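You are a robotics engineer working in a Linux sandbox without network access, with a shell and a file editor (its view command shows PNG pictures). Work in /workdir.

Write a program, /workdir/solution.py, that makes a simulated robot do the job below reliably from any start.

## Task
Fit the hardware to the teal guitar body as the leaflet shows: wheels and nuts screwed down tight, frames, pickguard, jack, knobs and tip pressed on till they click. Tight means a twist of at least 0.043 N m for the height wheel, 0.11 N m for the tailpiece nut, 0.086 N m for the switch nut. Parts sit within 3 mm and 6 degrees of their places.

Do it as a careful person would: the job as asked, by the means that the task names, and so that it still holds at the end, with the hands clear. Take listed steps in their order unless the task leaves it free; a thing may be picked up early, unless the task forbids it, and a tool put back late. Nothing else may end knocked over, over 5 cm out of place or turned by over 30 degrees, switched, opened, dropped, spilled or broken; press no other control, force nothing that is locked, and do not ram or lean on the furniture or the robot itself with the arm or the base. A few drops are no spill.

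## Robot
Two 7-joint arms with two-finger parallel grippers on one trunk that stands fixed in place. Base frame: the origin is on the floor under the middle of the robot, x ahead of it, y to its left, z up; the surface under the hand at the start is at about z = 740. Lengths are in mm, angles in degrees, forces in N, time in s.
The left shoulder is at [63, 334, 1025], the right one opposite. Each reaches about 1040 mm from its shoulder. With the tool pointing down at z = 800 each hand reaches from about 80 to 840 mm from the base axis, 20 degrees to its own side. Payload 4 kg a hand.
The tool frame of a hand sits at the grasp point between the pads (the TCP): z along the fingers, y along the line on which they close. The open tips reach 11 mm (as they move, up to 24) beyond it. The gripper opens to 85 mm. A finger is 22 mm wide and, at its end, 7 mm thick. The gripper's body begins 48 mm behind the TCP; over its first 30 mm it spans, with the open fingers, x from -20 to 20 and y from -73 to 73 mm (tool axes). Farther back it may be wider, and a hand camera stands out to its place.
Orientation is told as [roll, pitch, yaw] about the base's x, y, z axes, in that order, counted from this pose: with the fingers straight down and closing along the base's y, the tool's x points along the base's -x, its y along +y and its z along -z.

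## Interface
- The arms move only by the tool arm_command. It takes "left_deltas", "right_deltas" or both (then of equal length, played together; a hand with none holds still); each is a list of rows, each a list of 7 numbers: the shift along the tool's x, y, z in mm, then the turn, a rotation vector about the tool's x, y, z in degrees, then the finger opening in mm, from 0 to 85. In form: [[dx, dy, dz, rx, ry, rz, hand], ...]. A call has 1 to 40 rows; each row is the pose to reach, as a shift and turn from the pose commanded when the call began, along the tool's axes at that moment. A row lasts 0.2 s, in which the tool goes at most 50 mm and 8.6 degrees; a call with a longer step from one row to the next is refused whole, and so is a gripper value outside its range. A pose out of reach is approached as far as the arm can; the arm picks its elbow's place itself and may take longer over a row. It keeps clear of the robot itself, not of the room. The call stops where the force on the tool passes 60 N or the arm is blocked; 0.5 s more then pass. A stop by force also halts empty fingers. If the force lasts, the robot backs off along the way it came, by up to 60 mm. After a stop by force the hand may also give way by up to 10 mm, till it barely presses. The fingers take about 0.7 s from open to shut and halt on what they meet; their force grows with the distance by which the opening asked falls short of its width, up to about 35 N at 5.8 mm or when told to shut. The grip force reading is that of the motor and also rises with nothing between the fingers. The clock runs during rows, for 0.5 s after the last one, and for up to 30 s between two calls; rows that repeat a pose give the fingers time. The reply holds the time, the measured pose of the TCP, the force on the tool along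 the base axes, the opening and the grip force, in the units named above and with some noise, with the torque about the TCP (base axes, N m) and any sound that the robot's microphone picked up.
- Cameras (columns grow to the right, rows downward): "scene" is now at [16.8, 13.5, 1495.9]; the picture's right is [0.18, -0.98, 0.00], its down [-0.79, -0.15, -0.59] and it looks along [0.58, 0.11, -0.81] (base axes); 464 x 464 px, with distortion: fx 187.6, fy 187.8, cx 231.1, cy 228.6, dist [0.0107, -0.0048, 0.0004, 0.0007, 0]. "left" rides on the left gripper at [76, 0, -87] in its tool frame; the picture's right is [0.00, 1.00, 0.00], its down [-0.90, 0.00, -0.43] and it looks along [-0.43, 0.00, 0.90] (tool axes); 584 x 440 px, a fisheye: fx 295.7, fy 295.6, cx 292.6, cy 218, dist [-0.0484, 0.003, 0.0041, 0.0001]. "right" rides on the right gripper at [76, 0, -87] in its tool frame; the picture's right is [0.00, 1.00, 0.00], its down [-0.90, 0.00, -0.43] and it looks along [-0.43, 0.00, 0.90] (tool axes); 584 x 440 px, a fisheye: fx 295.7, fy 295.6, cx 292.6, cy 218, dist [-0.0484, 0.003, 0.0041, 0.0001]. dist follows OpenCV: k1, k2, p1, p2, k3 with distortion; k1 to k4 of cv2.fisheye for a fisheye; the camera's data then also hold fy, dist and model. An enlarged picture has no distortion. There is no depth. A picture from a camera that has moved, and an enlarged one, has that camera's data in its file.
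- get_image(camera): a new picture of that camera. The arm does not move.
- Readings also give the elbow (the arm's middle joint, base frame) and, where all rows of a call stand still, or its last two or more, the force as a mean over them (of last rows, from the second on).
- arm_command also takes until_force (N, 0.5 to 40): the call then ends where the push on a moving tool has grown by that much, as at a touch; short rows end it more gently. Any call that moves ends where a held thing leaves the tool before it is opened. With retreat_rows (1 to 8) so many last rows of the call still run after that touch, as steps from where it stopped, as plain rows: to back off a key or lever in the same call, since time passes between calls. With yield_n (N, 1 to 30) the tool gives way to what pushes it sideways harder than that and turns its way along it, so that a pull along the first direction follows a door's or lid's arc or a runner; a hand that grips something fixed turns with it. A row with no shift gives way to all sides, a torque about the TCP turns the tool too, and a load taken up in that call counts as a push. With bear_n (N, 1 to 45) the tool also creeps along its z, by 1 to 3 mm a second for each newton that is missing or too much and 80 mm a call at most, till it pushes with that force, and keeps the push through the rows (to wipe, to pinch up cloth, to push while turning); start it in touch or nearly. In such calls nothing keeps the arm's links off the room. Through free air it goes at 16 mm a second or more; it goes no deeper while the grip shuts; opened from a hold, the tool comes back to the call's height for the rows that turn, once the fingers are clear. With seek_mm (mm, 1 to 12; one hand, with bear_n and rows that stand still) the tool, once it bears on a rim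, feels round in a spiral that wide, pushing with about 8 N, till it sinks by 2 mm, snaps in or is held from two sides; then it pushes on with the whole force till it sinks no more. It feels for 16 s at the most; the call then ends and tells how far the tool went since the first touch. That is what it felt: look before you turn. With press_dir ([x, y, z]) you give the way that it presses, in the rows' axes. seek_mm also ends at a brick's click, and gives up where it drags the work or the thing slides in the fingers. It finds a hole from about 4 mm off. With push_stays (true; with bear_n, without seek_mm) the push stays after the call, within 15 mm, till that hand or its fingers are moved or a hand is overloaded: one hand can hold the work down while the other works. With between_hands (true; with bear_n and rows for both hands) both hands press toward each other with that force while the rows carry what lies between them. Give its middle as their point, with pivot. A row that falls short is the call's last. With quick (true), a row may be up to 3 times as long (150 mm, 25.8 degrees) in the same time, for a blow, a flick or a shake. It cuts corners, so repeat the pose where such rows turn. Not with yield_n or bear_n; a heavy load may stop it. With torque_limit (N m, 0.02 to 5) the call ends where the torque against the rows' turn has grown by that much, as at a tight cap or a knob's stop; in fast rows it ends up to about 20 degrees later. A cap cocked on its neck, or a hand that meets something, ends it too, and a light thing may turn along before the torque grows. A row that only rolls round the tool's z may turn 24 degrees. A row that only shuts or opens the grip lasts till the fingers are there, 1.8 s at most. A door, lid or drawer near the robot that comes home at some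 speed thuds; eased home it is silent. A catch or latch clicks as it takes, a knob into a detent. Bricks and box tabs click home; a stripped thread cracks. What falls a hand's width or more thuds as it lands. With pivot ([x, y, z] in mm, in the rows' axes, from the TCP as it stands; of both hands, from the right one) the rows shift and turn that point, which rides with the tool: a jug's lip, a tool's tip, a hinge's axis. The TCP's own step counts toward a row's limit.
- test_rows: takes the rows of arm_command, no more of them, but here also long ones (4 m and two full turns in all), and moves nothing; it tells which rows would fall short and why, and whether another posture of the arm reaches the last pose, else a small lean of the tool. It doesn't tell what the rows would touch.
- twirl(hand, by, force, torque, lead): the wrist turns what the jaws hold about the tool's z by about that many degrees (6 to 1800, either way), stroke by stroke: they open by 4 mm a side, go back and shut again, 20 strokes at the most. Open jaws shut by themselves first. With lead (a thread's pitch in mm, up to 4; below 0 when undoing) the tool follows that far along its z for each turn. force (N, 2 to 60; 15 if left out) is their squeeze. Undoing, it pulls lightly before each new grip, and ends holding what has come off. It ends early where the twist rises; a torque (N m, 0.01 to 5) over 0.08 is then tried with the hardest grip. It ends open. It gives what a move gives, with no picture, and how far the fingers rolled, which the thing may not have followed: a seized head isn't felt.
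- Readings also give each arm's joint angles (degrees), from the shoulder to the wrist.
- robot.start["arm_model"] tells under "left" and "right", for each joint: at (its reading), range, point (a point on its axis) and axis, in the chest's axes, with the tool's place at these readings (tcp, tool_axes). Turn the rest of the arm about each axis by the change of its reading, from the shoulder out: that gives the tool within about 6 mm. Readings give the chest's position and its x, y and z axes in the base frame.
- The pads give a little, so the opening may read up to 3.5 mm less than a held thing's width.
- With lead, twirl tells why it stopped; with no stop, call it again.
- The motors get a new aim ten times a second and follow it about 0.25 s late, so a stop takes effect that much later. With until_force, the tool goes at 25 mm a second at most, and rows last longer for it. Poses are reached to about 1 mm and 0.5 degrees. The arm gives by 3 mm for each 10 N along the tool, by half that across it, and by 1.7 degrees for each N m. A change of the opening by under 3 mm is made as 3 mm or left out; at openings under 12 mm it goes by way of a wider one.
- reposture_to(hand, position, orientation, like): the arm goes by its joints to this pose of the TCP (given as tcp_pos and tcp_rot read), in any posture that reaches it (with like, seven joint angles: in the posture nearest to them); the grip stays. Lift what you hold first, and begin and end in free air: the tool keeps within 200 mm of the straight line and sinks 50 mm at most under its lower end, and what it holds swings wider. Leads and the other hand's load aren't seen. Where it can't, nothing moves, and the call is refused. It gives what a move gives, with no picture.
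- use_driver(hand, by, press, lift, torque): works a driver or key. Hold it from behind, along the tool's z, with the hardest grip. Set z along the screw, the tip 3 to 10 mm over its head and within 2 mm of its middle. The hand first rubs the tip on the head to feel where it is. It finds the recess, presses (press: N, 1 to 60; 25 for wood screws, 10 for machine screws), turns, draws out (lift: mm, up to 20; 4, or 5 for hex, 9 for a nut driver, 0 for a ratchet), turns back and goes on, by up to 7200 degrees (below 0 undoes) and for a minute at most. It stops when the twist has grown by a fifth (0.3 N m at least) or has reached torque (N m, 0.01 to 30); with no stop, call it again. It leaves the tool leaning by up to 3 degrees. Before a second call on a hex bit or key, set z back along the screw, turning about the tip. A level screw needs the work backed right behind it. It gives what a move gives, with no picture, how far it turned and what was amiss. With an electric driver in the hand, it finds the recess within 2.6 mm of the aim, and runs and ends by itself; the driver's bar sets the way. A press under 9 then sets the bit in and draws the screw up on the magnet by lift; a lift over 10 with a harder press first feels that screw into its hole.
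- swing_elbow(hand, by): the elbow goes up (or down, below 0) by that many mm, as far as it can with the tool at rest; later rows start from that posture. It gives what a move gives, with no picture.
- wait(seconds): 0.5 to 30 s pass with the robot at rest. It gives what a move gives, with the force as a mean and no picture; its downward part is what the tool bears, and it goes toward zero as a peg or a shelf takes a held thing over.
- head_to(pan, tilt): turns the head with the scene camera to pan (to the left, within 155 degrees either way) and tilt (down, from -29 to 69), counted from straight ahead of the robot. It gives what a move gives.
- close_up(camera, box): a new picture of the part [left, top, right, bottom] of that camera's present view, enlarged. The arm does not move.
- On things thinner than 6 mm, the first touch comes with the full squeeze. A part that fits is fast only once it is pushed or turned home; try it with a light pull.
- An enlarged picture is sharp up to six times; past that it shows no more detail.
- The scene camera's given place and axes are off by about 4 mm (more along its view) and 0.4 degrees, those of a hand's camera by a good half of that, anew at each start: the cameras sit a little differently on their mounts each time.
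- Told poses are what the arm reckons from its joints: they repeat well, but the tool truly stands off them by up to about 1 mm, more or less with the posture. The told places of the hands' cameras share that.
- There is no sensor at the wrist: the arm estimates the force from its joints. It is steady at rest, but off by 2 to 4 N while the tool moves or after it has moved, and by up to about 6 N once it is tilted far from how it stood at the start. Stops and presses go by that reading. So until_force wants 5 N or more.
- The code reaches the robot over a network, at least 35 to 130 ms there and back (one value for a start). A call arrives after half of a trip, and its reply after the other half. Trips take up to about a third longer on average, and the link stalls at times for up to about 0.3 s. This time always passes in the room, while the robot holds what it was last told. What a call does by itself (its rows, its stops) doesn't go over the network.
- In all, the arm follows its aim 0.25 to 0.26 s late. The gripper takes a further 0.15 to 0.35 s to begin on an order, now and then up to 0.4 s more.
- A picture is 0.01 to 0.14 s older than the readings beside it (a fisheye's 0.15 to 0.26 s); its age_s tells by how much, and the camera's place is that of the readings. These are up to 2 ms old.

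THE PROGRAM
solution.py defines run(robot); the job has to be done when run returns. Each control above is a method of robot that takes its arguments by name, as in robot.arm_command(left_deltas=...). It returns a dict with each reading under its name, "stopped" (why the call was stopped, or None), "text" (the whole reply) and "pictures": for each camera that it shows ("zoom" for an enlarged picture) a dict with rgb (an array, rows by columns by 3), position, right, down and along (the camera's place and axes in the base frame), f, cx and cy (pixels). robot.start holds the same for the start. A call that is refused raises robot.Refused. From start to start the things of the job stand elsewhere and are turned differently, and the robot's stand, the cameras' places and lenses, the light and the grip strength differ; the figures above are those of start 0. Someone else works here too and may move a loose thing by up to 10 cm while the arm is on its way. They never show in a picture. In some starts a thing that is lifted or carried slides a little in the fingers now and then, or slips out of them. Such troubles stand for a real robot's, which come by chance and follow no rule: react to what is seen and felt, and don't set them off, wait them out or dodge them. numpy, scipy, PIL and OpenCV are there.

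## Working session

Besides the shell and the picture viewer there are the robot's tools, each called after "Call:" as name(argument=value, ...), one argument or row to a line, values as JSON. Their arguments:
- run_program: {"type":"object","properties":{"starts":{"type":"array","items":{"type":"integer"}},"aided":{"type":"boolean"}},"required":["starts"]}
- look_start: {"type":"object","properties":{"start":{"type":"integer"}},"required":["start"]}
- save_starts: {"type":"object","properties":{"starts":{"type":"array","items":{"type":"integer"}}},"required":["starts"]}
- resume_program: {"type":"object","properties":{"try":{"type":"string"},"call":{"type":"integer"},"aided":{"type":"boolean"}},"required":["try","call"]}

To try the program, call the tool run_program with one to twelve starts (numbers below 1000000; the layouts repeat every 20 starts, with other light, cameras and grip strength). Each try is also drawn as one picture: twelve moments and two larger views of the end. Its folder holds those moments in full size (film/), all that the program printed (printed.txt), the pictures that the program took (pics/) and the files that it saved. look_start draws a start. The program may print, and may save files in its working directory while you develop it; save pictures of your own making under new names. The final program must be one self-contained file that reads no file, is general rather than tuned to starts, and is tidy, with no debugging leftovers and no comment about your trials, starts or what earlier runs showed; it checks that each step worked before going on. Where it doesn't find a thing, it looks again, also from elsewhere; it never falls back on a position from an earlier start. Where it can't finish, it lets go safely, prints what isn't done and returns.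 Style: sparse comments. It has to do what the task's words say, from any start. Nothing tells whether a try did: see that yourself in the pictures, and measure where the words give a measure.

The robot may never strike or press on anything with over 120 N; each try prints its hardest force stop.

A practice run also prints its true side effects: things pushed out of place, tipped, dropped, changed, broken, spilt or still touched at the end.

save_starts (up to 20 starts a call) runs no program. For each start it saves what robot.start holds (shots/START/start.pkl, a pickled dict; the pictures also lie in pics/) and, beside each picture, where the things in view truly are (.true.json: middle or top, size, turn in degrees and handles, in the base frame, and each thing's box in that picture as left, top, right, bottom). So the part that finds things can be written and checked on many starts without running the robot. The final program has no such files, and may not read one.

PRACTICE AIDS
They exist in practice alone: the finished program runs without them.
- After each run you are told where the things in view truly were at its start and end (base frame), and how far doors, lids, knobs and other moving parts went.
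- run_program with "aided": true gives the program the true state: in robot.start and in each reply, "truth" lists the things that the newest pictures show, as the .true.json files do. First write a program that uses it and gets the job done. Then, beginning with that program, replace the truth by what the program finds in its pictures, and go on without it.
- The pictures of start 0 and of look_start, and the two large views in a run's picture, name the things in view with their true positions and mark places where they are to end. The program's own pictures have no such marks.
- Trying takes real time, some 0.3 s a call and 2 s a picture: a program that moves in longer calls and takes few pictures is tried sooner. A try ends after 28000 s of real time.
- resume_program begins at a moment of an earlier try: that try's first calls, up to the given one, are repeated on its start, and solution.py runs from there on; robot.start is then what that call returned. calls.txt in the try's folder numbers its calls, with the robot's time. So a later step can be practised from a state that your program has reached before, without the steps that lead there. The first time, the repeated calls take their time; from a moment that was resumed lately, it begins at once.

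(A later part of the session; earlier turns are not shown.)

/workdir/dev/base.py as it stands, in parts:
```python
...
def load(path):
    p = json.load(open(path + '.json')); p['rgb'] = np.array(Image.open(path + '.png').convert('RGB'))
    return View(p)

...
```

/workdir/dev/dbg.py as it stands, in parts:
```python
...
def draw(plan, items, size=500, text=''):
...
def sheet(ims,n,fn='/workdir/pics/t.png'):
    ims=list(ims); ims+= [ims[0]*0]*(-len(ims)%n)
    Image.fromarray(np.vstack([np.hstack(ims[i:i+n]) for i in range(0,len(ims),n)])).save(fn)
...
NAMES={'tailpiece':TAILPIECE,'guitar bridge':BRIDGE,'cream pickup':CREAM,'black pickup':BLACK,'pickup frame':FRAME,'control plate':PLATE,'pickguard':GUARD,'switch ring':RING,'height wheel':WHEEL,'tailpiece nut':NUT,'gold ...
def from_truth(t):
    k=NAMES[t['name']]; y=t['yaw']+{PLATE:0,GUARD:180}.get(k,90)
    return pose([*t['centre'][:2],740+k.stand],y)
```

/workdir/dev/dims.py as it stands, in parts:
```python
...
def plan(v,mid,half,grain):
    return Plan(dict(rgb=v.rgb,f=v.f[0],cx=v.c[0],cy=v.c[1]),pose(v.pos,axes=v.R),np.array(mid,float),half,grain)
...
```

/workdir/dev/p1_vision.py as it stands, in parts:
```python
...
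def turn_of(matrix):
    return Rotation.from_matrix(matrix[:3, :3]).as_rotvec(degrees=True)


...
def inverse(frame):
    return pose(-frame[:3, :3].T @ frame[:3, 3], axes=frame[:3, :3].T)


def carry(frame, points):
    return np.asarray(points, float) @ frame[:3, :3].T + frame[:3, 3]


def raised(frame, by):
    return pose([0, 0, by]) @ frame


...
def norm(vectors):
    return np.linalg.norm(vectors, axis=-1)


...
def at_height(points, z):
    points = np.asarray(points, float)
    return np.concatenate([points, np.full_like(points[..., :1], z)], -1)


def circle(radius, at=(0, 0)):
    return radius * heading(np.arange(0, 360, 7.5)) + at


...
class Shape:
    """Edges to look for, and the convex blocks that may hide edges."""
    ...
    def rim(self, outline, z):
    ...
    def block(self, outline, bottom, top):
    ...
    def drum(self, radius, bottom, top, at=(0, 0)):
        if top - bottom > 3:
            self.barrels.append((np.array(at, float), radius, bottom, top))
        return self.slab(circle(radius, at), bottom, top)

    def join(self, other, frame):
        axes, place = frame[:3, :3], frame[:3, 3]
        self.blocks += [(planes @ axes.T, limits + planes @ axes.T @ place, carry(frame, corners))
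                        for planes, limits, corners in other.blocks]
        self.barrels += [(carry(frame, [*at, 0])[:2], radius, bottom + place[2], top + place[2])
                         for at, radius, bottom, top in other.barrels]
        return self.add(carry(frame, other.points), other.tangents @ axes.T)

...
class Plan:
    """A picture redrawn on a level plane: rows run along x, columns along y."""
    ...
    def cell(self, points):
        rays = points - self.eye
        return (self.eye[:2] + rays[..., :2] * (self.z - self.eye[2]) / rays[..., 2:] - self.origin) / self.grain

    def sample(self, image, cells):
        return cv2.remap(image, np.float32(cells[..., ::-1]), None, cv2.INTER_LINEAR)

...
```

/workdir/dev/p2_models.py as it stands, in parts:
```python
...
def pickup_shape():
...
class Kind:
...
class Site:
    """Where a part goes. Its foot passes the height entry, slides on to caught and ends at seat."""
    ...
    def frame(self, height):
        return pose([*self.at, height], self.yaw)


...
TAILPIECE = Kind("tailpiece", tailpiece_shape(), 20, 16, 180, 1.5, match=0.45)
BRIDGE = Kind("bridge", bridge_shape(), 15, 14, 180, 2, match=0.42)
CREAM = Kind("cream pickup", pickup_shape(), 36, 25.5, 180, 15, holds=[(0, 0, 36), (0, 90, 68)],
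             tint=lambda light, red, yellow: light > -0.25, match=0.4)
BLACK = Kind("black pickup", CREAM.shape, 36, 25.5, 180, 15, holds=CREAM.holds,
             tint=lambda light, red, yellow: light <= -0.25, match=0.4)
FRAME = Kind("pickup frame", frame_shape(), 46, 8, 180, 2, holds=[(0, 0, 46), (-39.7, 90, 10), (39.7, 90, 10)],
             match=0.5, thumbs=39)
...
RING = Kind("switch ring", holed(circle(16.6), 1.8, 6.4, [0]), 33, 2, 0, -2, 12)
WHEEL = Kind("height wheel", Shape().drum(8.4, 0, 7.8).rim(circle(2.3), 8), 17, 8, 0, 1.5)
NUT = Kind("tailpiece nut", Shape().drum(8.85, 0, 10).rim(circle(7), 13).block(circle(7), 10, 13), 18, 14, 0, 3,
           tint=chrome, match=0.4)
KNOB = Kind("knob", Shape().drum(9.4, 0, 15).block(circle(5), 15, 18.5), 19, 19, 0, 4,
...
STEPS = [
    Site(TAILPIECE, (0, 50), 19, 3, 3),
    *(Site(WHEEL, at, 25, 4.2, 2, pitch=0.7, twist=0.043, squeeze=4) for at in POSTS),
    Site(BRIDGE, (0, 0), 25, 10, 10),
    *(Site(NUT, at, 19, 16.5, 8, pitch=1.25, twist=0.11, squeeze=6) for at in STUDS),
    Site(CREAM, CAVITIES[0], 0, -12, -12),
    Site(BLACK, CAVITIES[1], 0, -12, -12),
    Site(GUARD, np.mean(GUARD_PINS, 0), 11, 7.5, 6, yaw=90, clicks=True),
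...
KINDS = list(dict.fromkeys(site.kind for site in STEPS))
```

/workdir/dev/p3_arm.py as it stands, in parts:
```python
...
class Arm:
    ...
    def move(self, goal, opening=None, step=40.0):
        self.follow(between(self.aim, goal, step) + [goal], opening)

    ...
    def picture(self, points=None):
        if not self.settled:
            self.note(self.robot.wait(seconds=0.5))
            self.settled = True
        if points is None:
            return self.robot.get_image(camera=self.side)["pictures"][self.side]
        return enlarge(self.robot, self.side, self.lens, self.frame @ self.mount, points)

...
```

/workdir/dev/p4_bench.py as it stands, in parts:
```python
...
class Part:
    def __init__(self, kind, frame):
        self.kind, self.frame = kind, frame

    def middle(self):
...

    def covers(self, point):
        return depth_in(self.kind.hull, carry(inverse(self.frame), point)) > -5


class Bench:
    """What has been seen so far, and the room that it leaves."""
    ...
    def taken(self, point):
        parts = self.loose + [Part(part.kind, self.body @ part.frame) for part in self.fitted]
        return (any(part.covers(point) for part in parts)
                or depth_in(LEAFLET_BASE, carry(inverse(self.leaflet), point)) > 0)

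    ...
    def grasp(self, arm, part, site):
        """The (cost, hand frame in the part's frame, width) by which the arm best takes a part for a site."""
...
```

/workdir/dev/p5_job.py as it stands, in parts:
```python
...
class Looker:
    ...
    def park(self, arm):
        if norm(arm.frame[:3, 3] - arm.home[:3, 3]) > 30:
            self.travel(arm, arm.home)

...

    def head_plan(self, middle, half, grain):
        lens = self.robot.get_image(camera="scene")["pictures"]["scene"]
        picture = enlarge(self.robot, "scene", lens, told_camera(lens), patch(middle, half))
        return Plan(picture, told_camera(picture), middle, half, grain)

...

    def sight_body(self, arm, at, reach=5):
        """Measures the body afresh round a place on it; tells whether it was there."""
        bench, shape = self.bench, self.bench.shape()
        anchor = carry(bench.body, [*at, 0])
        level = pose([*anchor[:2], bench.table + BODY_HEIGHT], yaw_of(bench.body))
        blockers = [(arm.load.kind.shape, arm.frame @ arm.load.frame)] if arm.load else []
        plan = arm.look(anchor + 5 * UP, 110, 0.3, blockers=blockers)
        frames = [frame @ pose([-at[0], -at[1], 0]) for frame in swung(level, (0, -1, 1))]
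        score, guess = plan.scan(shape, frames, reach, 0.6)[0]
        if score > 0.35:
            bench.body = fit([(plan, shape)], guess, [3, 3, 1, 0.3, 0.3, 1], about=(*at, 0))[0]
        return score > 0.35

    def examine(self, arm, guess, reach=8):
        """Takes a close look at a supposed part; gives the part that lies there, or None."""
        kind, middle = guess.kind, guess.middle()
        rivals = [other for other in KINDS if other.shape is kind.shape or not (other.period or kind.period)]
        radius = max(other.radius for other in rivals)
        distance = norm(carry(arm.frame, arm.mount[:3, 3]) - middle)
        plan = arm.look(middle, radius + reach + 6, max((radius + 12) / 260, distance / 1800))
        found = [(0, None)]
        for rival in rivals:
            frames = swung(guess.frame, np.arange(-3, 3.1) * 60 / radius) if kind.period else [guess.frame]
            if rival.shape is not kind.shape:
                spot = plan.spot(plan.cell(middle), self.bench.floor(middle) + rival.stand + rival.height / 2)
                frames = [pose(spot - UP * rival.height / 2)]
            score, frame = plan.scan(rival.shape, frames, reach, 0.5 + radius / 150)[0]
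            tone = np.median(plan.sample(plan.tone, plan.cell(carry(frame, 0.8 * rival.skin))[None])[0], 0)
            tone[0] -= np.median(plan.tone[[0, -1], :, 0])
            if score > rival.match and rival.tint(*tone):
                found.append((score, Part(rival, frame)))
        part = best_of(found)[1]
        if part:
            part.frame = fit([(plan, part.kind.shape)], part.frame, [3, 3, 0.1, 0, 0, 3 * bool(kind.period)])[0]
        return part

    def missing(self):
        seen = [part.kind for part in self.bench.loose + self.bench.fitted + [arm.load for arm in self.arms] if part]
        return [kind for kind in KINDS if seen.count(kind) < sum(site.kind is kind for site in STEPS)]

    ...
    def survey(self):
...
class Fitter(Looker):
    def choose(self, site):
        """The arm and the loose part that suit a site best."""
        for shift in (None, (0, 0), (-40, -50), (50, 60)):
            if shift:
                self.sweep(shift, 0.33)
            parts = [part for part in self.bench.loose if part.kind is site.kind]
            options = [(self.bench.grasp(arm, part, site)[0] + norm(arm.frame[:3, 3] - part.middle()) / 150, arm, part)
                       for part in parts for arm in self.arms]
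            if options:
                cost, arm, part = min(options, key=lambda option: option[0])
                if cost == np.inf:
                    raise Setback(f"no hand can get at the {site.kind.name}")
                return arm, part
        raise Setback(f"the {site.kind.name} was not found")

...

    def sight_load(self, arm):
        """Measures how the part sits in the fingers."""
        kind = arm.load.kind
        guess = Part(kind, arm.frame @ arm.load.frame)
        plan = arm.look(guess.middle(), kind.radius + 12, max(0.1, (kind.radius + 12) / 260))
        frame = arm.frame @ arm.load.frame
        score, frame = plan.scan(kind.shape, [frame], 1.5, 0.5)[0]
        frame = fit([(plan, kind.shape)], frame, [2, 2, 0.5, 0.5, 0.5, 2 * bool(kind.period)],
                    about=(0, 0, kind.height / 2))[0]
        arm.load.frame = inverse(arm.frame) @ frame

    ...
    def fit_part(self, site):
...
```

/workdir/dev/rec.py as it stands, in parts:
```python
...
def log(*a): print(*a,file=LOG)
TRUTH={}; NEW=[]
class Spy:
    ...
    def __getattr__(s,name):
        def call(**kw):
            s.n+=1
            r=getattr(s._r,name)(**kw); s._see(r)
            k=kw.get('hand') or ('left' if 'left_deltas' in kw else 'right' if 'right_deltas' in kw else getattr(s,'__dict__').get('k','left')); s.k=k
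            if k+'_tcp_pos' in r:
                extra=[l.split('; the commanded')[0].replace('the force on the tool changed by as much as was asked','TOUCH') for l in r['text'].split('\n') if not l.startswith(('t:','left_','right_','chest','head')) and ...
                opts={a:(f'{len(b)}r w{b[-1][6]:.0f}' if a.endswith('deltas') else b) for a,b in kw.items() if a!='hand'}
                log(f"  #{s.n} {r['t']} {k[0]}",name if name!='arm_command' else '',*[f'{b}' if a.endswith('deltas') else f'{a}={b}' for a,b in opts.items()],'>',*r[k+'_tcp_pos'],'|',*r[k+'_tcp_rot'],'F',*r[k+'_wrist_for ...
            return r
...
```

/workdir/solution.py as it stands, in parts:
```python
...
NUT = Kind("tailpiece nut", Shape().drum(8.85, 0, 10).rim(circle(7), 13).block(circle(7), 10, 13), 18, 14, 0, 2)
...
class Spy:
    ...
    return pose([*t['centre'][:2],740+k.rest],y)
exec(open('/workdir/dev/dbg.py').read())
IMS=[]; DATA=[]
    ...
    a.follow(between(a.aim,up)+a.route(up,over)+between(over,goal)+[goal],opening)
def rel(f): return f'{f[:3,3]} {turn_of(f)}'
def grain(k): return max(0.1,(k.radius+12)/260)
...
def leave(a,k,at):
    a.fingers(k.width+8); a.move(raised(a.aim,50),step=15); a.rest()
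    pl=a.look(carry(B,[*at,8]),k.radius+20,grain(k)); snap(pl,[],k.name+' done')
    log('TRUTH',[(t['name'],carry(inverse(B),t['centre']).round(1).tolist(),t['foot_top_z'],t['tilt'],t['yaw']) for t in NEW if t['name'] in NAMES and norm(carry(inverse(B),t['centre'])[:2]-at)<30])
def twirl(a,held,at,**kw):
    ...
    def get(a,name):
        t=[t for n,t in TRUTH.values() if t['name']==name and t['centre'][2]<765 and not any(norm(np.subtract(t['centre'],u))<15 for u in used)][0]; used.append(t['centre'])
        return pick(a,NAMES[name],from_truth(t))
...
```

```bash
cd /workdir/dev; cat >> p5_job.py <<'E'
    def recover(self):
        for arm in self.arms:
            if arm.load and arm.width < arm.span - 4:
                arm.load = None
            if arm.frame[2, 3] < self.bench.table + 130:
                arm.move(raised(arm.aim, 40), step=15)

    def complete(self, site):
        for _ in range(4):
            try:
                return self.fit_part(site)
            except Setback as setback:
                trouble = setback
                self.recover()
        raise trouble

    def work(self):
        if self.bench.body is None:
            self.survey()
        for site in STEPS[len(self.bench.fitted):]:
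            self.complete(site)
        for arm in self.arms:
            self.park(arm)


def run(robot):
    Fitter(robot).work()
E
cat > hook.py <<'E'
exec(open('/workdir/dev/dbg.py').read())
import traceback, copyreg
IMS=[]; LOOKS=[]; CUR={}; DEPTH=[0]
SH={id(k.shape):k.name for k in KINDS[::-1]}
def rel(f): return f'{f[:3,3]} {turn_of(f)}'
def flush_look():
    if CUR.get('plan') is not None:
        txt=f"{CUR['n']} {CUR['tag']} "+' '.join(f'{n[:3]}{n[-2:]}:{s:.2f}' for n,s in sorted(CUR['scores'],key=lambda x:-x[1])[:2])
        IMS.append(draw(CUR['plan'],CUR['items'][-1:] if CUR['tag']!='scout' else [(p.kind.shape,p.frame) for p in JOB.bench.loose],300,txt)); k=(len(IMS)-1)//24
        sheet(IMS[k*24:],6,f'sheet{k}.jpg')
        if CUR['tag']!='scout': log('  LOOK',txt,*CUR['notes'])
        LOOKS.append({a:b for a,b in CUR.items() if a not in('plan','items')}); pickle.dump(LOOKS,open('looks.pkl','wb'))
    CUR.clear()
_init=Plan.__init__
def init(self,picture,camera,middle,half,grain,blockers=()):
    flush_look(); _init(self,picture,camera,middle,half,grain,blockers)
    tag=[f.name for f in traceback.extract_stack() if f.name not in('look','init','head_plan','w')][-1]
    arm=min(JOB.arms,key=lambda a:norm(a.frame[:3,3]-camera[:3,3]))
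    CUR.update(plan=self,n=JOB.robot.n,tag=tag,scores=[],items=[],notes=[],pic={**picture,'rgb':cv2.imencode('.jpg',picture['rgb'],[1,97])[1]},args=(camera,middle,half,grain),hand=arm.frame,width=arm.width,body=JOB.bench.body,fits=[],load=arm.load and (arm.load.kind.name,arm.load.frame),fitted=[(p.kind.name,p.frame) for p in JOB.bench.fitted])
Plan.__init__=init
_scan=Plan.scan
def scan(self,shape,frames,*a,**k):
    r=_scan(self,shape,frames,*a,**k)
    if CUR.get('plan') is self and CUR['tag']!='scout':
        if r[0][0]>=max([s for _,s in CUR['scores']],default=0): CUR['items'].append((shape,r[0][1]))
        CUR['scores'].append((SH.get(id(shape),'other'),r[0][0]))
    return r
Plan.scan=scan
_fit=fit
def fit(sights,frame,*a,**k):
    r=_fit(sights,frame,*a,**k)
    if CUR.get('plan') is sights[-1][0]:
        CUR['items'].append((sights[-1][1],r[0])); CUR['fits'].append((SH.get(id(sights[-1][1]),'other'),r[0])); CUR['notes']=[f'fit {r[1]:.2f}',rel(r[0])]
        pl=sights[-1][0]; kk=[k for k in KINDS if k.shape is sights[-1][1]]
        if kk and CUR['tag']=='examine':
            t=np.median(pl.sample(pl.tone,pl.cell(carry(r[0],0.8*kk[0].skin))[None])[0],0); t[0]-=np.median(pl.tone[[0,-1],:,0]); CUR['notes'].append(f'tone {t}')
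    return r
fit.__name__='fit'
def show(x):
    if isinstance(x,Arm): return x.side
    if isinstance(x,Site): return f'{x.kind.name}@{tuple(map(float,x.at))}'
    if isinstance(x,Part): return f'{x.kind.name}{x.frame[:3,3].round(1)}'
    if isinstance(x,np.ndarray) and x.shape==(4,4): return rel(x)
    if isinstance(x,tuple): return ' '.join(map(show,x))
    return str(x)
def trace(cls,name):
    if not hasattr(cls,name): return
    f=getattr(cls,name)
    def w(self,*a,**k):
        if name=='complete': save(self)
        if name not in QUIET: flush_look(); log('>',name,*map(show,a),f'[{time.time()-T0:.0f}s]')
        try: r=f(self,*a,**k)
        except Exception as e:
            flush_look()
            if not getattr(e,'told',0): log('!!',name,repr(e)); e.told=1
            raise
        flush_look()
        if name=='sight_load' and a[0].load: log('  HELD',rel(a[0].load.frame))
        if name=='examine': log('  EXAM',show(a[1]),'->',show(r))
        if name=='release': log('  FOOT',rel(inverse(self.bench.body)@r.frame))
        if name=='inspect':
            B=self.bench.body; log('  TRUTH',[(t['name'],carry(inverse(B),t['centre']).round(1).tolist(),[round(z-787,1) for z in t['foot_top_z']],t['tilt'],t['yaw']) for t in NEW if t['name'] in NAMES and norm(carry(inverse(B),t['centre'])[:2]-a[1].at)<12])
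        return r
    setattr(cls,name,w)
QUIET=('examine','sight_load','sight_body','release','inspect')
for n in 'complete survey sweep scout seek pick set_down insert press screw recover rescue turn_over refind'.split()+list(QUIET): trace(Fitter,n)
class Pk(pickle.Pickler):
    def persistent_id(s,o):
        if isinstance(o,Kind): return ('kind',o.name)
        if isinstance(o,Part): return ('part',o.kind.name,o.frame.tolist())
class Upk(pickle.Unpickler):
    def persistent_load(s,p):
        k=[k for k in KINDS if k.name==p[1]][0]
        return k if p[0]=='kind' else Part(k,np.array(p[2]))
def save(job):
    Pk(open(f'state{job.robot.n}.pkl','wb')).dump((job.bench.__dict__,[{k:v for k,v in a.__dict__.items() if k!='robot'} for a in job.arms]))
def restore(job,fn):
    b,arms=Upk(open(fn,'rb')).load(); job.bench=Bench(); job.bench.__dict__.update(b); job.arms=[]
    for d in arms: a=Arm.__new__(Arm); a.__dict__.update(d); a.robot=job.robot; job.arms.append(a)
def run(robot):
    global JOB,T0
    T0=time.time(); robot=Spy(robot)
    try:
        if robot.start['t']>0:
            JOB=Fitter.__new__(Fitter); JOB.robot=robot; restore(JOB,STATE); robot.n=int(STATE.split('state')[-1][:-4])
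        else: JOB=Fitter(robot)
        MAIN(JOB); log('END OK')
    except Exception: log(traceback.format_exc()); print('FAILED')
    flush_look(); save(JOB); log('real',time.time()-T0,'fitted',len(JOB.bench.fitted),'missing',[k.name for k in JOB.missing()])
def MAIN(job): job.work()
E
sed -i "s/'q7',r\[k+'_joint angles'\]\[6\]/'q7',r[k+'_joint angles'][6],'ez',round(r[k+'_elbow'][2])/" rec.py
cat > mk.sh <<'E'
#!/bin/sh
# mk.sh [extra python line ...] : dev build
cd /workdir/dev; cat p1_vision.py p2_models.py p3_arm.py p4_bench.py p5_job.py rec.py hook.py > ../solution.py
for l in "$@"; do printf '%s\n' "$l" >> ../solution.py; done
python3 -m py_compile ../solution.py
E
chmod +x mk.sh; ./mk.sh "def MAIN(job): job.survey()"; head -5 ../runs/013_start9/calls.txt; python3 -c "
import pickle;d=pickle.load(open('../shots/0/start.pkl','rb'));print(d['arm_model']['left']['point'],d['chest position'])"
```

```text
1 2.7 s head_to
2 2.7 s get_image
3 7.5 s arm_command
4 12.1 s arm_command
5 15.2 s arm_command
[[60.0, 330.0, -128.4], [63.4, 334.2, 0.0], [126.9, 290.4, 195.8], [188.8, 236.1, 389.6], [381.2, 316.3, 385.1], [477.9, 359.6, 383.9], [478.1, 359.6, 216.4]] [0.1, -0.0, 1024.7]
```

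Call:
run_program(
  starts=[0,2],
  aided=true,
)

```text
start 0: the program ran to its end; ended at 96 s after 58 calls; force stops 0; side effects: none; picture: runs/014_start0/film.png
truly, at the start (base frame, mm): cream pickup middle [462.0, -229.0, 753.0], turned -96.0 degrees; black pickup middle [444.0, -316.0, 753.0], turned -84.0 degrees; guitar bridge middle [613.0, 358.0, 747.0], turned -91.0 degrees; tailpiece middle [621.0, 493.0, 748.0], turned 108.0 degrees; control plate middle [723.0, 450.0, 753.0], turned -79.0 degrees; switch ring middle [721.0, -400.0, 753.0], turned -97.0 degrees; pickup frame middle [642.0, -227.0, 744.0], turned -104.0 degrees; pickup frame middle [647.0, -310.0, 744.0], turned -99.0 degrees; height wheel middle [505.0, 376.0, 744.0], turned 58.0 degrees; tailpiece nut middle [435.0, 623.0, 747.0], turned -80.0 degrees; height wheel middle [765.0, 323.0, 744.0], turned 90.0 degrees; tailpiece nut middle [576.0, 557.0, 747.0], turned -78.0 degrees; gold dome knob middle [441.0, 389.0, 749.0], turned 102.0 degrees; gold dome knob middle [491.0, 487.0, 749.0], turned 94.0 degrees; gold dome knob middle [527.0, 561.0, 749.0], turned 73.0 degrees; gold dome knob middle [541.0, 327.0, 749.0], turned 147.0 degrees
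truly, at the end (base frame, mm): cream pickup middle [462.0, -229.0, 753.0], turned -96.0 degrees; black pickup middle [444.0, -316.0, 753.0], turned -84.0 degrees; guitar bridge middle [613.0, 358.0, 747.0], turned -91.0 degrees; tailpiece middle [621.0, 493.0, 748.0], turned 108.0 degrees; control plate middle [723.0, 450.0, 753.0], turned -79.0 degrees; pickup frame middle [642.0, -227.0, 744.0], turned -104.0 degrees; pickup frame middle [647.0, -310.0, 744.0], turned -99.0 degrees; height wheel middle [505.0, 376.0, 744.0], turned 58.0 degrees; tailpiece nut middle [435.0, 623.0, 747.0], turned -80.0 degrees; height wheel middle [765.0, 323.0, 744.0], turned 90.0 degrees; tailpiece nut middle [576.0, 557.0, 747.0], turned -78.0 degrees; gold dome knob middle [441.0, 389.0, 749.0], turned 102.0 degrees; gold dome knob middle [491.0, 487.0, 749.0], turned 94.0 degrees; gold dome knob middle [527.0, 561.0, 749.0], turned 73.0 degrees; gold dome knob middle [541.0, 327.0, 749.0], turned 147.0 degrees; switch nut middle [496.0, -379.0, 744.0], turned -54.0 degrees

start 2: the program ran to its end; ended at 145 s after 83 calls; force stops 0; side effects: none; picture: runs/014_start2/film.png
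truly, at the start (base frame, mm): cream pickup middle [394.0, -153.0, 753.0], turned 103.0 degrees; black pickup middle [314.0, -163.0, 753.0], turned 163.0 degrees; guitar bridge middle [427.0, 664.0, 747.0], turned 69.0 degrees; tailpiece middle [454.0, 434.0, 748.0], turned -89.0 degrees; control plate middle [623.0, 504.0, 753.0], turned -79.0 degrees; switch ring middle [652.0, -286.0, 753.0], turned -58.0 degrees; pickup frame middle [542.0, -153.0, 744.0], turned 168.0 degrees; pickup frame middle [502.0, -285.0, 744.0], turned -168.0 degrees; height wheel middle [388.0, 532.0, 744.0], turned 175.0 degrees; tailpiece nut middle [826.0, 481.0, 747.0], turned -49.0 degrees; height wheel middle [332.0, 560.0, 744.0], turned -41.0 degrees; tailpiece nut middle [343.0, 495.0, 747.0], turned -35.0 degrees; gold dome knob middle [556.0, 632.0, 749.0], turned 133.0 degrees; gold dome knob middle [307.0, 333.0, 749.0], turned -11.0 degrees; gold dome knob middle [422.0, 479.0, 749.0], turned 112.0 degrees; gold dome knob middle [484.0, 593.0, 749.0], turned 31.0 degrees
truly, at the end (base frame, mm): cream pickup middle [394.0, -153.0, 753.0], turned 103.0 degrees; black pickup middle [314.0, -163.0, 753.0], turned 163.0 degrees; guitar bridge middle [427.0, 664.0, 747.0], turned 69.0 degrees; tailpiece middle [454.0, 434.0, 748.0], turned -89.0 degrees; control plate middle [623.0, 504.0, 753.0], turned -79.0 degrees; switch ring middle [652.0, -286.0, 753.0], turned -58.0 degrees; pickup frame middle [542.0, -153.0, 744.0], turned 168.0 degrees; pickup frame middle [502.0, -285.0, 744.0], turned -168.0 degrees; height wheel middle [388.0, 532.0, 744.0], turned 175.0 degrees; tailpiece nut middle [826.0, 481.0, 747.0], turned -49.0 degrees; height wheel middle [332.0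, 560.0, 744.0], turned -41.0 degrees; tailpiece nut middle [343.0, 495.0, 747.0], turned -35.0 degrees; gold dome knob middle [556.0, 632.0, 749.0], turned 133.0 degrees; gold dome knob middle [307.0, 333.0, 749.0], turned -11.0 degrees; gold dome knob middle [422.0, 479.0, 749.0], turned 112.0 degrees; gold dome knob middle [484.0, 593.0, 749.0], turned 31.0 degrees
```

```bash
cd /workdir/runs; grep -v "^  #\|EXAM" 014_start2/log.txt | cut -c1-150; tail -2 014_start0/log.txt
```

```text
> survey [0s]
  LOOK 7 find_body other:0.76 fit 0.64 [506.63 179.95 787.  ] [ 0.    0.   -0.14]
  LOOK 9 find_leaflet other:0.65 fit 0.65 [741.2  184.86 740.  ] [-0.    0.   -9.72]
  LOOK 12 calibrate 
  LOOK 13 calibrate other:0.65 fit 0.94 [-1.72  0.3  -0.77] [ 0.01 -0.02 -0.01]
  LOOK 17 calibrate 
  LOOK 18 calibrate other:0.80 fit 0.79 [-2.3  -1.24  1.77] [ 0.01 -0.02 -0.  ]
> sweep 0 0 0.5 [24s]
> scout right [ 420.66 -219.85  740.  ] 150 200 0.5 [26s]
  LOOK 22 examine picme:0.80 fit 0.79 [ 541.73 -154.89  740.  ] [ 0.    0.   77.89] tone [-0.32  0.33  0.3 ]
  LOOK 23 examine picme:0.79 fit 0.89 [ 501.27 -286.4   739.99] [  0.    -0.   101.79] tone [-0.37  0.35  0.31]
  LOOK 24 examine creup:0.83 creup:0.83 fit 0.85 [ 313.74 -163.65  740.  ] [ 0.    0.   72.82] tone [-0.15  0.13  0.06]
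  LOOK 25 examine jacck:0.83 heiel:0.74 fit 0.65 [ 408.24 -246.51  740.  ] [-0.  0. -0.] tone [0.25 0.1  0.08]
  LOOK 26 examine swiip:0.75 heiel:0.39 fit 0.55 [ 568.62 -257.99  740.  ] [-0. -0.  0.] tone [-0.38  0.72  1.1 ]
> scout right [ 720.66 -220.58  740.  ] 150 200 0.5 [47s]
  LOOK 30 examine picrd:0.86 fit 0.68 [ 671.15 -175.8   751.99] [-0.    0.   80.23] tone [0.21 0.28 0.07]
  LOOK 31 examine swing:0.85 swiip:0.65 fit 0.30 [ 650.81 -287.32  752.  ] [-0.  0.  0.] tone [0.48 0.16 0.22]
  LOOK 32 examine swiut:0.83 knoob:0.73 fit 0.82 [642.73 -88.19 740.  ] [ 0. -0.  0.] tone [0.58 0.03 0.04]
> scout left [721.63 179.42 740.  ] 150 200 0.5 [67s]
  LOOK 37 examine taiut:0.46 swiut:0.46 fit 0.36 [768.11 350.59 740.  ] [-0.  0.  0.] tone [-0.47  0.18  0.13]
> scout left [421.63 180.15 740.  ] 150 200 0.5 [78s]
  LOOK 41 examine knoob:0.71 taiut:0.65 fit 0.83 [305.33 333.28 740.  ] [-0.  0. -0.] tone [0.07 0.46 0.87]
> scout left [422.61 580.15 740.  ] 150 200 0.5 [86s]
  LOOK 45 examine taice:0.67 fit 0.55 [452.81 433.72 740.  ] [-0.   -0.    0.55] tone [0.42 0.   0.02]
  LOOK 46 examine brige:0.83 fit 0.56 [426.71 663.82 740.  ] [  0.     0.   158.69] tone [0.27 0.16 0.12]
  LOOK 47 examine knoob:0.70 taiut:0.62 fit 0.67 [555.4  631.84 740.  ] [ 0. -0. -0.] tone [-0.23  0.38  0.83]
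  LOOK 48 examine knoob:0.72 swiut:0.59 fit 0.77 [421.41 479.17 740.  ] [-0.  0.  0.] tone [-0.25  0.38  0.81]
  LOOK 49 examine knoob:0.73 taiut:0.60 fit 0.38 [484.95 594.21 740.  ] [ 0. -0. -0.] tone [-0.33  0.39  0.83]
  LOOK 50 examine heiel:0.71 taiut:0.55 fit 0.55 [331.2  559.45 740.  ] [-0. -0.  0.] tone [-0.41  0.49  0.86]
  LOOK 51 examine heiel:0.81 taiut:0.61 fit 0.86 [387.24 531.83 740.  ] [ 0. -0. -0.] tone [-0.05  0.36  0.82]
  LOOK 52 examine taiut:0.52 swiip:0.38 fit 0.76 [341.28 494.26 740.  ] [-0.  0.  0.] tone [-0.02  0.24  0.15]
  LOOK 53 examine heiel:0.27 swiip:0.24
> scout left [722.61 579.42 740.  ] 150 200 0.5 [104s]
  LOOK 57 examine conte:0.89 fit 0.82 [622.26 504.14 752.02] [ -0.     0.   101.23] tone [0.51 0.07 0.14]
  LOOK 58 examine taiut:0.51 heiel:0.37 fit 0.72 [825.49 480.22 740.  ] [-0. -0.  0.] tone [-0.07  0.24  0.15]
> sweep 40 30 0.33 [112s]
> scout right [ 460.73 -189.94  740.  ] 150 200 0.33 [118s]
  LOOK 63 examine creup:0.80 creup:0.80 fit 0.86 [ 393.77 -153.81  740.01] [ 0.    0.   12.82] tone [0.46 0.1  0.21]
  LOOK 64 examine heiel:0.34 swiip:0.33
> scout right [ 760.73 -190.68  740.  ] 150 200 0.33 [126s]
  LOOK 68 examine swiip:0.25 swing:0.24
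> scout left [761.71 209.32 740.  ] 150 200 0.33 [136s]
> scout left [461.71 210.06 740.  ] 150 200 0.33 [141s]
> scout left [462.68 610.05 740.  ] 150 200 0.33 [145s]
  LOOK 79 examine knoob:0.28 swiip:0.26
> scout left [762.68 609.32 740.  ] 150 200 0.33 [151s]
  LOOK 83 examine swing:0.28 heiel:0.24
END OK
real 155.71818828582764 fitted 0 missing ['black pickup', 'knob']
END OK
real 105.38945531845093 fitted 0 missing []
```

View /workdir/runs/014_start2/sheet0.jpg

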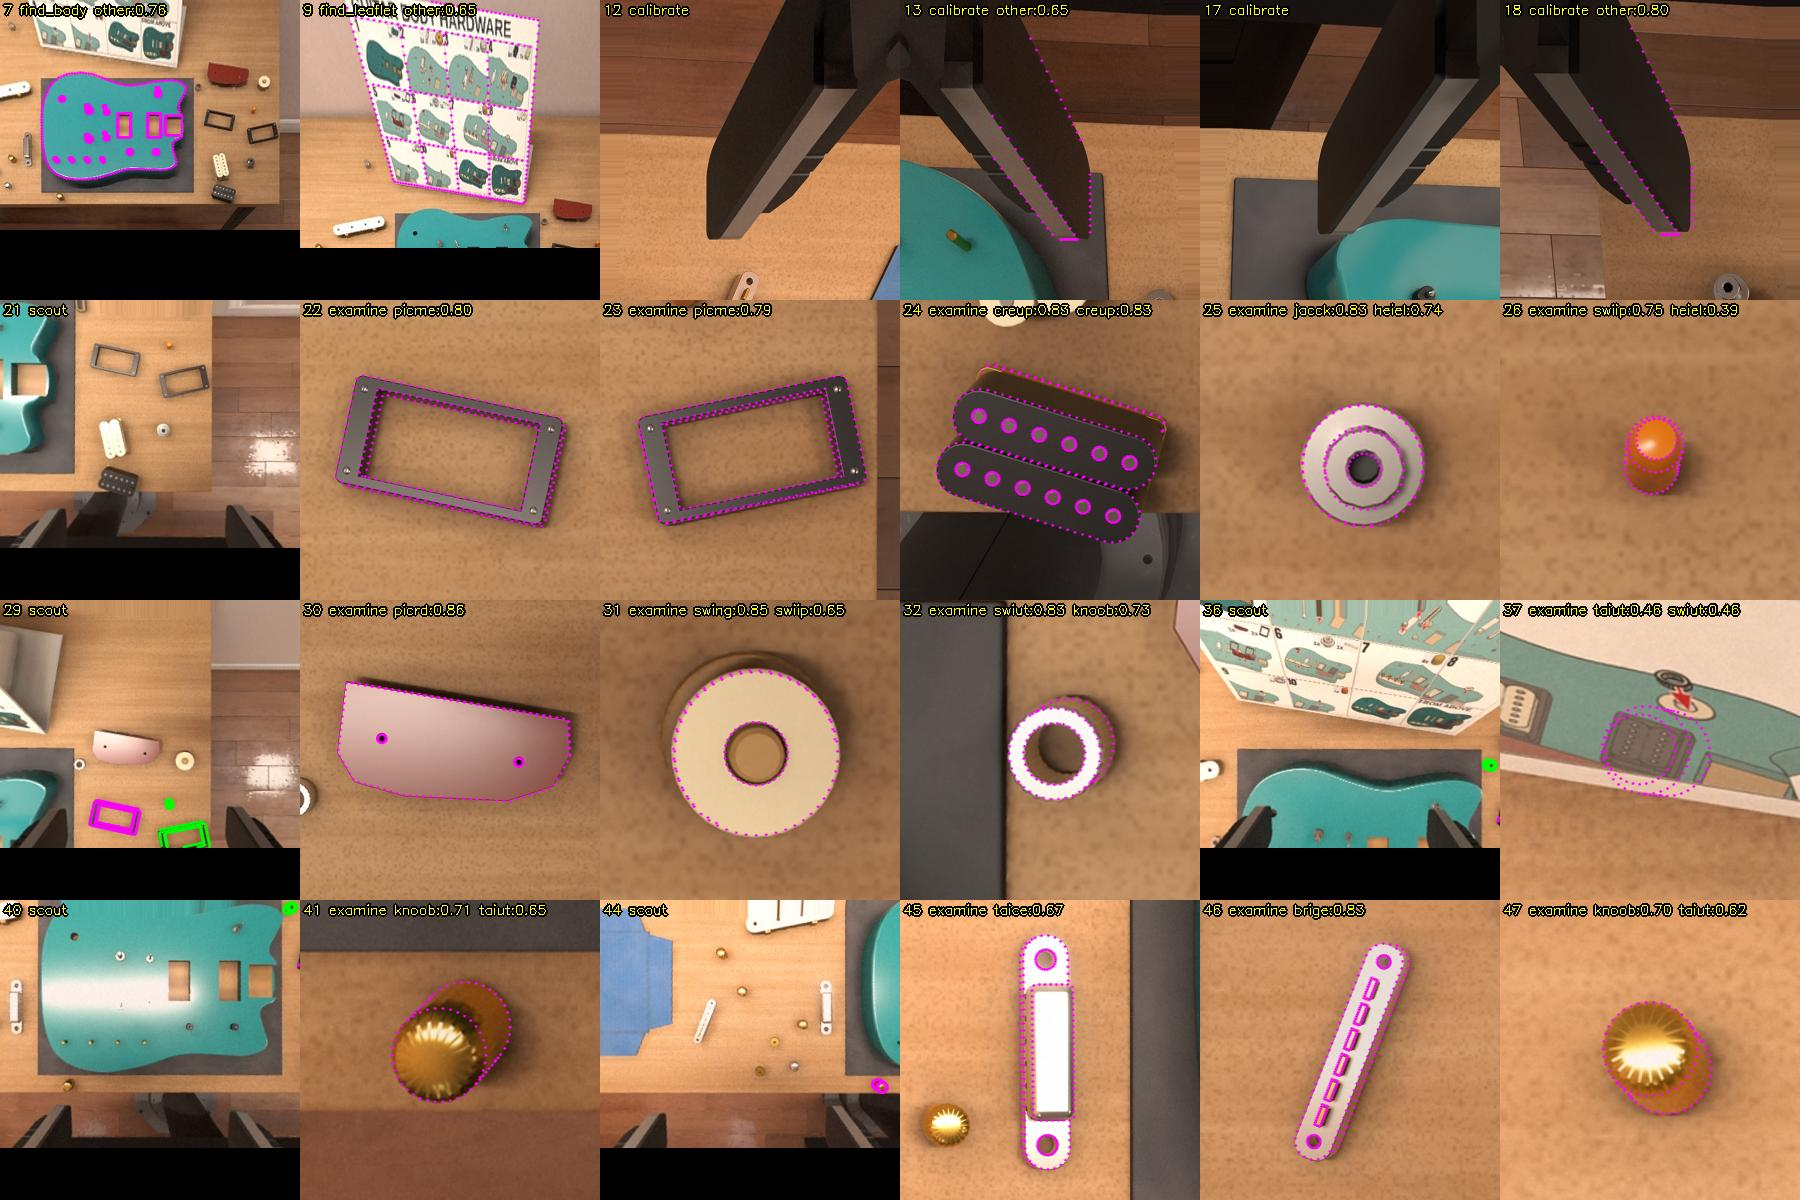

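```bash
cd /workdir/runs; grep "EXAM" 014_start2/log.txt | cut -c1-150 | sed -n 8,22p; grep "LOOK.*examine" 014_start0/log.txt | sed 's/fit.*tone//' | cut -c1-100
```

```text
  EXAM knob[644.1 -87.8 740. ] -> switch nut[642.7 -88.2 740. ]
  EXAM tailpiece nut[768.6 351.3 740. ] -> tailpiece nut[768.1 350.6 740. ]
  EXAM knob[304.5 333.3 740. ] -> knob[305.3 333.3 740. ]
  EXAM tailpiece[454.  433.3 740. ] -> tailpiece[452.8 433.7 740. ]
  EXAM bridge[427.3 664.4 740. ] -> bridge[426.7 663.8 740. ]
  EXAM knob[556.9 633.3 740. ] -> knob[555.4 631.8 740. ]
  EXAM knob[422.6 480.1 740. ] -> knob[421.4 479.2 740. ]
  EXAM knob[483.6 594.3 740. ] -> height wheel[485.  594.2 740. ]
  EXAM knob[333.5 559.8 740. ] -> height wheel[331.2 559.4 740. ]
  EXAM knob[389.9 533.3 740. ] -> height wheel[387.2 531.8 740. ]
  EXAM knob[342.9 495.8 740. ] -> tailpiece nut[341.3 494.3 740. ]
  EXAM knob[282.  400.5 740. ] -> None
  EXAM control plate[622.6 504.7 752. ] -> control plate[622.3 504.1 752. ]
  EXAM knob[825.7 481.1 740. ] -> tailpiece nut[825.5 480.2 740. ]
  EXAM black pickup[ 393.9 -153.5  740. ] -> cream pickup[ 393.8 -153.8  740. ]
  LOOK 22 examine picme:0.79  [-0.34  0.31  0.34]
  LOOK 23 examine picme:0.79  [-0.35  0.32  0.34]
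  LOOK 24 examine creup:0.82 creup:0.82  [-0.53  0.09  0.09]
  LOOK 25 examine creup:0.80 creup:0.80  [0.52 0.09 0.24]
  LOOK 26 examine jacck:0.65 heiel:0.53  [-0.16  0.16  0.15]
  LOOK 27 examine swiut:0.75 knoob:0.63  [-0.02  0.13  0.14]
  LOOK 31 examine picrd:0.84  [-0.17  0.55  0.14]
  LOOK 32 examine swing:0.84 swiip:0.66  [0.47 0.16 0.28]
  LOOK 33 examine swiip:0.74 heiel:0.38  [-0.3   0.69  0.97]
  LOOK 37 examine conte:0.51
  LOOK 38 examine brige:0.43  [0.05 0.09 0.14]
  LOOK 39 examine heiel:0.55 taiut:0.54  [-0.04  0.13  0.2 ]
  LOOK 40 examine taiut:0.45 swiut:0.42  [-0.48  0.13  0.15]
  LOOK 48 examine taice:0.69  [0.4  0.02 0.05]
  LOOK 49 examine knoob:0.71 taiut:0.62  [-0.14  0.28  0.8 ]
  LOOK 50 examine knoob:0.72 taiut:0.68  [-0.3   0.34  0.82]
  LOOK 51 examine knoob:0.72 taiut:0.66  [-0.07  0.32  0.82]
  LOOK 52 examine knoob:0.72 taiut:0.65  [-0.05  0.27  0.71]
  LOOK 53 examine taiut:0.54 swiut:0.47  [0.23 0.1  0.11]
  LOOK 54 examine heiel:0.78 taiut:0.59  [0.1  0.19 0.68]
  LOOK 58 examine conte:0.88  [0.43 0.   0.09]
```

```bash
cd /workdir/dev; cat > t2.py <<'E'
for f in ('p1_vision','p2_models','p3_arm','dbg'): exec(open(f+'.py').read())
ims=[]
for s in range(4):
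    o=pickle.load(open(f'../runs/009_start{s}/out.pkl','rb'))
    for c in o['close']:
        if c['t']['name']=='tailpiece nut':
            pl=Plan(un(c['pic']),c['frame']@c['mount'],c['C'],16,0.1); sc,f=pl.scan(NUT.shape,[from_truth(c['t'])],3,0.5)[0]
            ims.append(draw(pl,[(NUT.shape,f)],300,f'{sc:.2f}'))
for r in ('014_start0','014_start2'):
    for c in pickle.load(open(f'../runs/{r}/looks.pkl','rb')):
        if c['fits'] and c['fits'][-1][0]=='tailpiece nut' and c['n']>45:
            f=c['fits'][-1][1]; pl=Plan(un(c['pic']),c['args'][0],f[:3,3]+[0,0,7],16,0.1); ims.append(draw(pl,[(NUT.shape,f)],300))
sheet(ims,6)
E
python3 t2.py
```

```text
(no output)
```

View /workdir/pics/t.png

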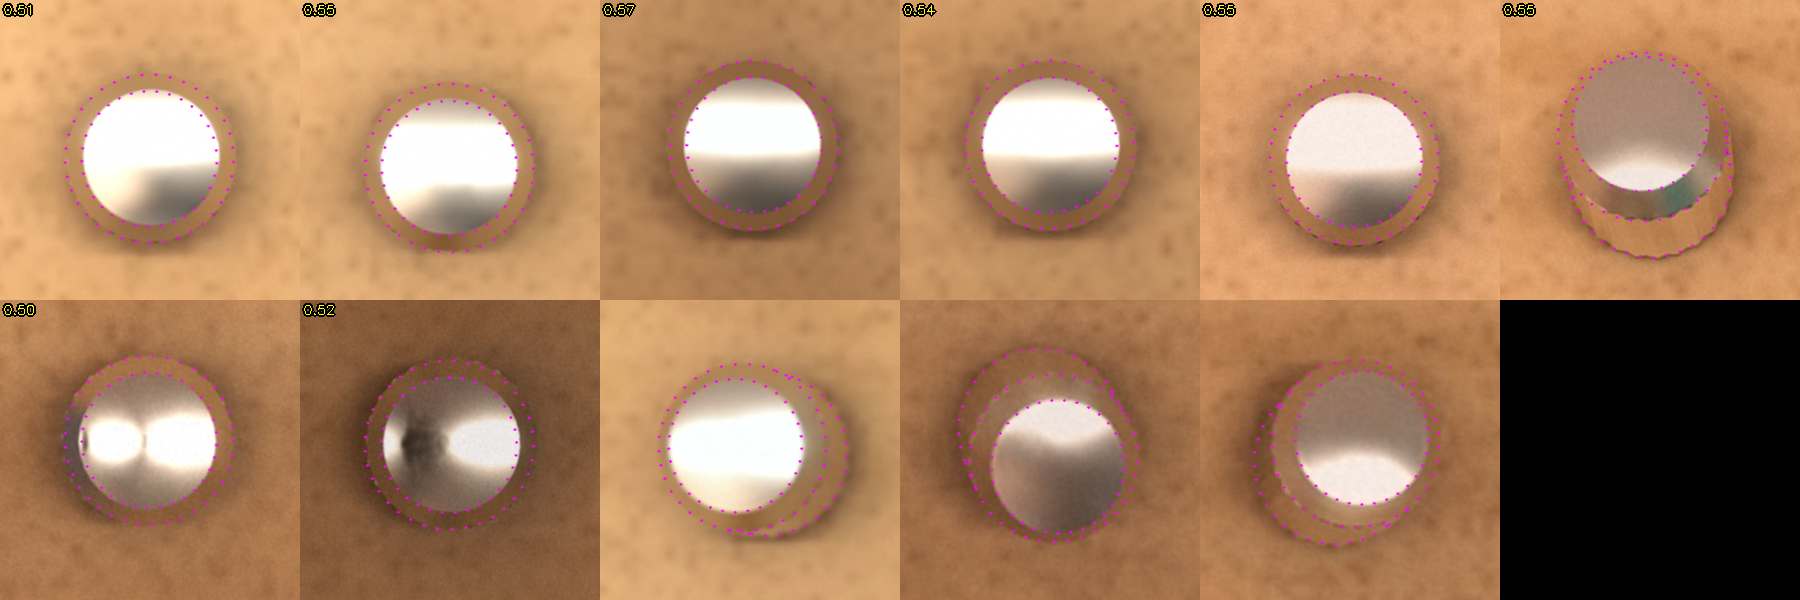

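```bash
cd /workdir/dev; cat > ed.py <<'E'
def sub(fn,*pairs):
    s=open('/workdir/dev/'+fn).read()
    for a,b in zip(pairs[::2],pairs[1::2]):
        assert s.count(a)==1,(s.count(a),a)
        s=s.replace(a,b)
    open('/workdir/dev/'+fn,'w').write(s)
def cut(fn,a,b,new):
    s=open('/workdir/dev/'+fn).read(); i=s.index(a); j=s.index(b,i+1) if b else len(s)
    open('/workdir/dev/'+fn,'w').write(s[:i]+new+s[j:])
E
python3 - <<'E'
from ed import *
cut('p2_models.py','CREAM = Kind','FRAME = Kind','PICKUP = Kind("pickup", pickup_shape(), 36, 25.5, 180, 15, holds=[(0, 0, 36), (0, 90, 68)])\n')
sub('p2_models.py','Site(CREAM,','Site(PICKUP,','Site(BLACK,','Site(PICKUP,',
'''Shape().drum(8.85, 0, 10).rim(circle(7), 13).block(circle(7), 10, 13), 18, 14, 0, 3,
           tint=chrome, match=0.4)''','''Shape().drum(8.85, 0, 10).drum(7.1, 12.9, 13), 18, 14, 0, 3, tint=chrome, match=0.48)''',
'17, 8, 0, 1.5)','17, 8, 0, 1.5, match=0.58)','match=0.42','match=0.47')
sub('p4_bench.py','carry(inverse(self.leaflet), point)) > 0)','carry(inverse(self.leaflet), point)) > -12)',
'''        self.kind, self.frame = kind, frame
''','''        self.kind, self.frame, self.paleness = kind, frame, 0.0
''','''    def covers(self''','''    def tone(self, plan):
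        """Its lightness against the surroundings, its redness and its yellowness."""
        points = carry(self.frame, 0.8 * at_height(circle(self.kind.width / 2), self.kind.height))
        light, red, yellow = np.median(plan.sample(plan.tone, plan.cell(points)[None])[0], 0)
        return light - np.percentile(plan.tone[[0, -1], :, 0], 70), red, yellow

    def covers(self''')
sub('p5_job.py','other.shape is kind.shape or','other is kind or','rival.shape is not kind.shape','rival is not kind',
'''            tone = np.median(plan.sample(plan.tone, plan.cell(carry(frame, 0.8 * rival.skin))[None])[0], 0)
            tone[0] -= np.median(plan.tone[[0, -1], :, 0])
            if score > rival.match and rival.tint(*tone):''','''            if score > rival.match and rival.tint(*Part(rival, frame).tone(plan)):''',
'''3 * bool(kind.period)])[0]
        return part''','''3 * bool(kind.period)])[0]
            part.paleness = np.dot(part.tone(plan), [1, 0, 3])
        return part''',
'''            options = [(self.bench.grasp(''','''            if site.kind is PICKUP:  # the cream one comes first
                parts = [] if PICKUP in self.missing() else [max(parts, key=lambda part: part.paleness)]
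            options = [(self.bench.grasp(''')
sub('hook.py',"t=np.median(pl.sample(pl.tone,pl.cell(carry(r[0],0.8*kk[0].skin))[None])[0],0); t[0]-=np.median(pl.tone[[0,-1],:,0]);","t=np.array(Part(kk[0],r[0]).tone(pl));")
E
./mk.sh; cat > /workdir/dev/lg.sh <<'E'
#!/bin/sh
# lg.sh run  : condensed log
grep -v "^  #\|EXAM\|calibrate\|^> scout" /workdir/runs/$1/log.txt | sed -n '/> complete/,$p' | sed 's/  */ /g;s/\[ /[/g;s/ \]/]/g' | cut -c1-${2:-140}
E
chmod +x lg.sh
```

```text
(no output)
```

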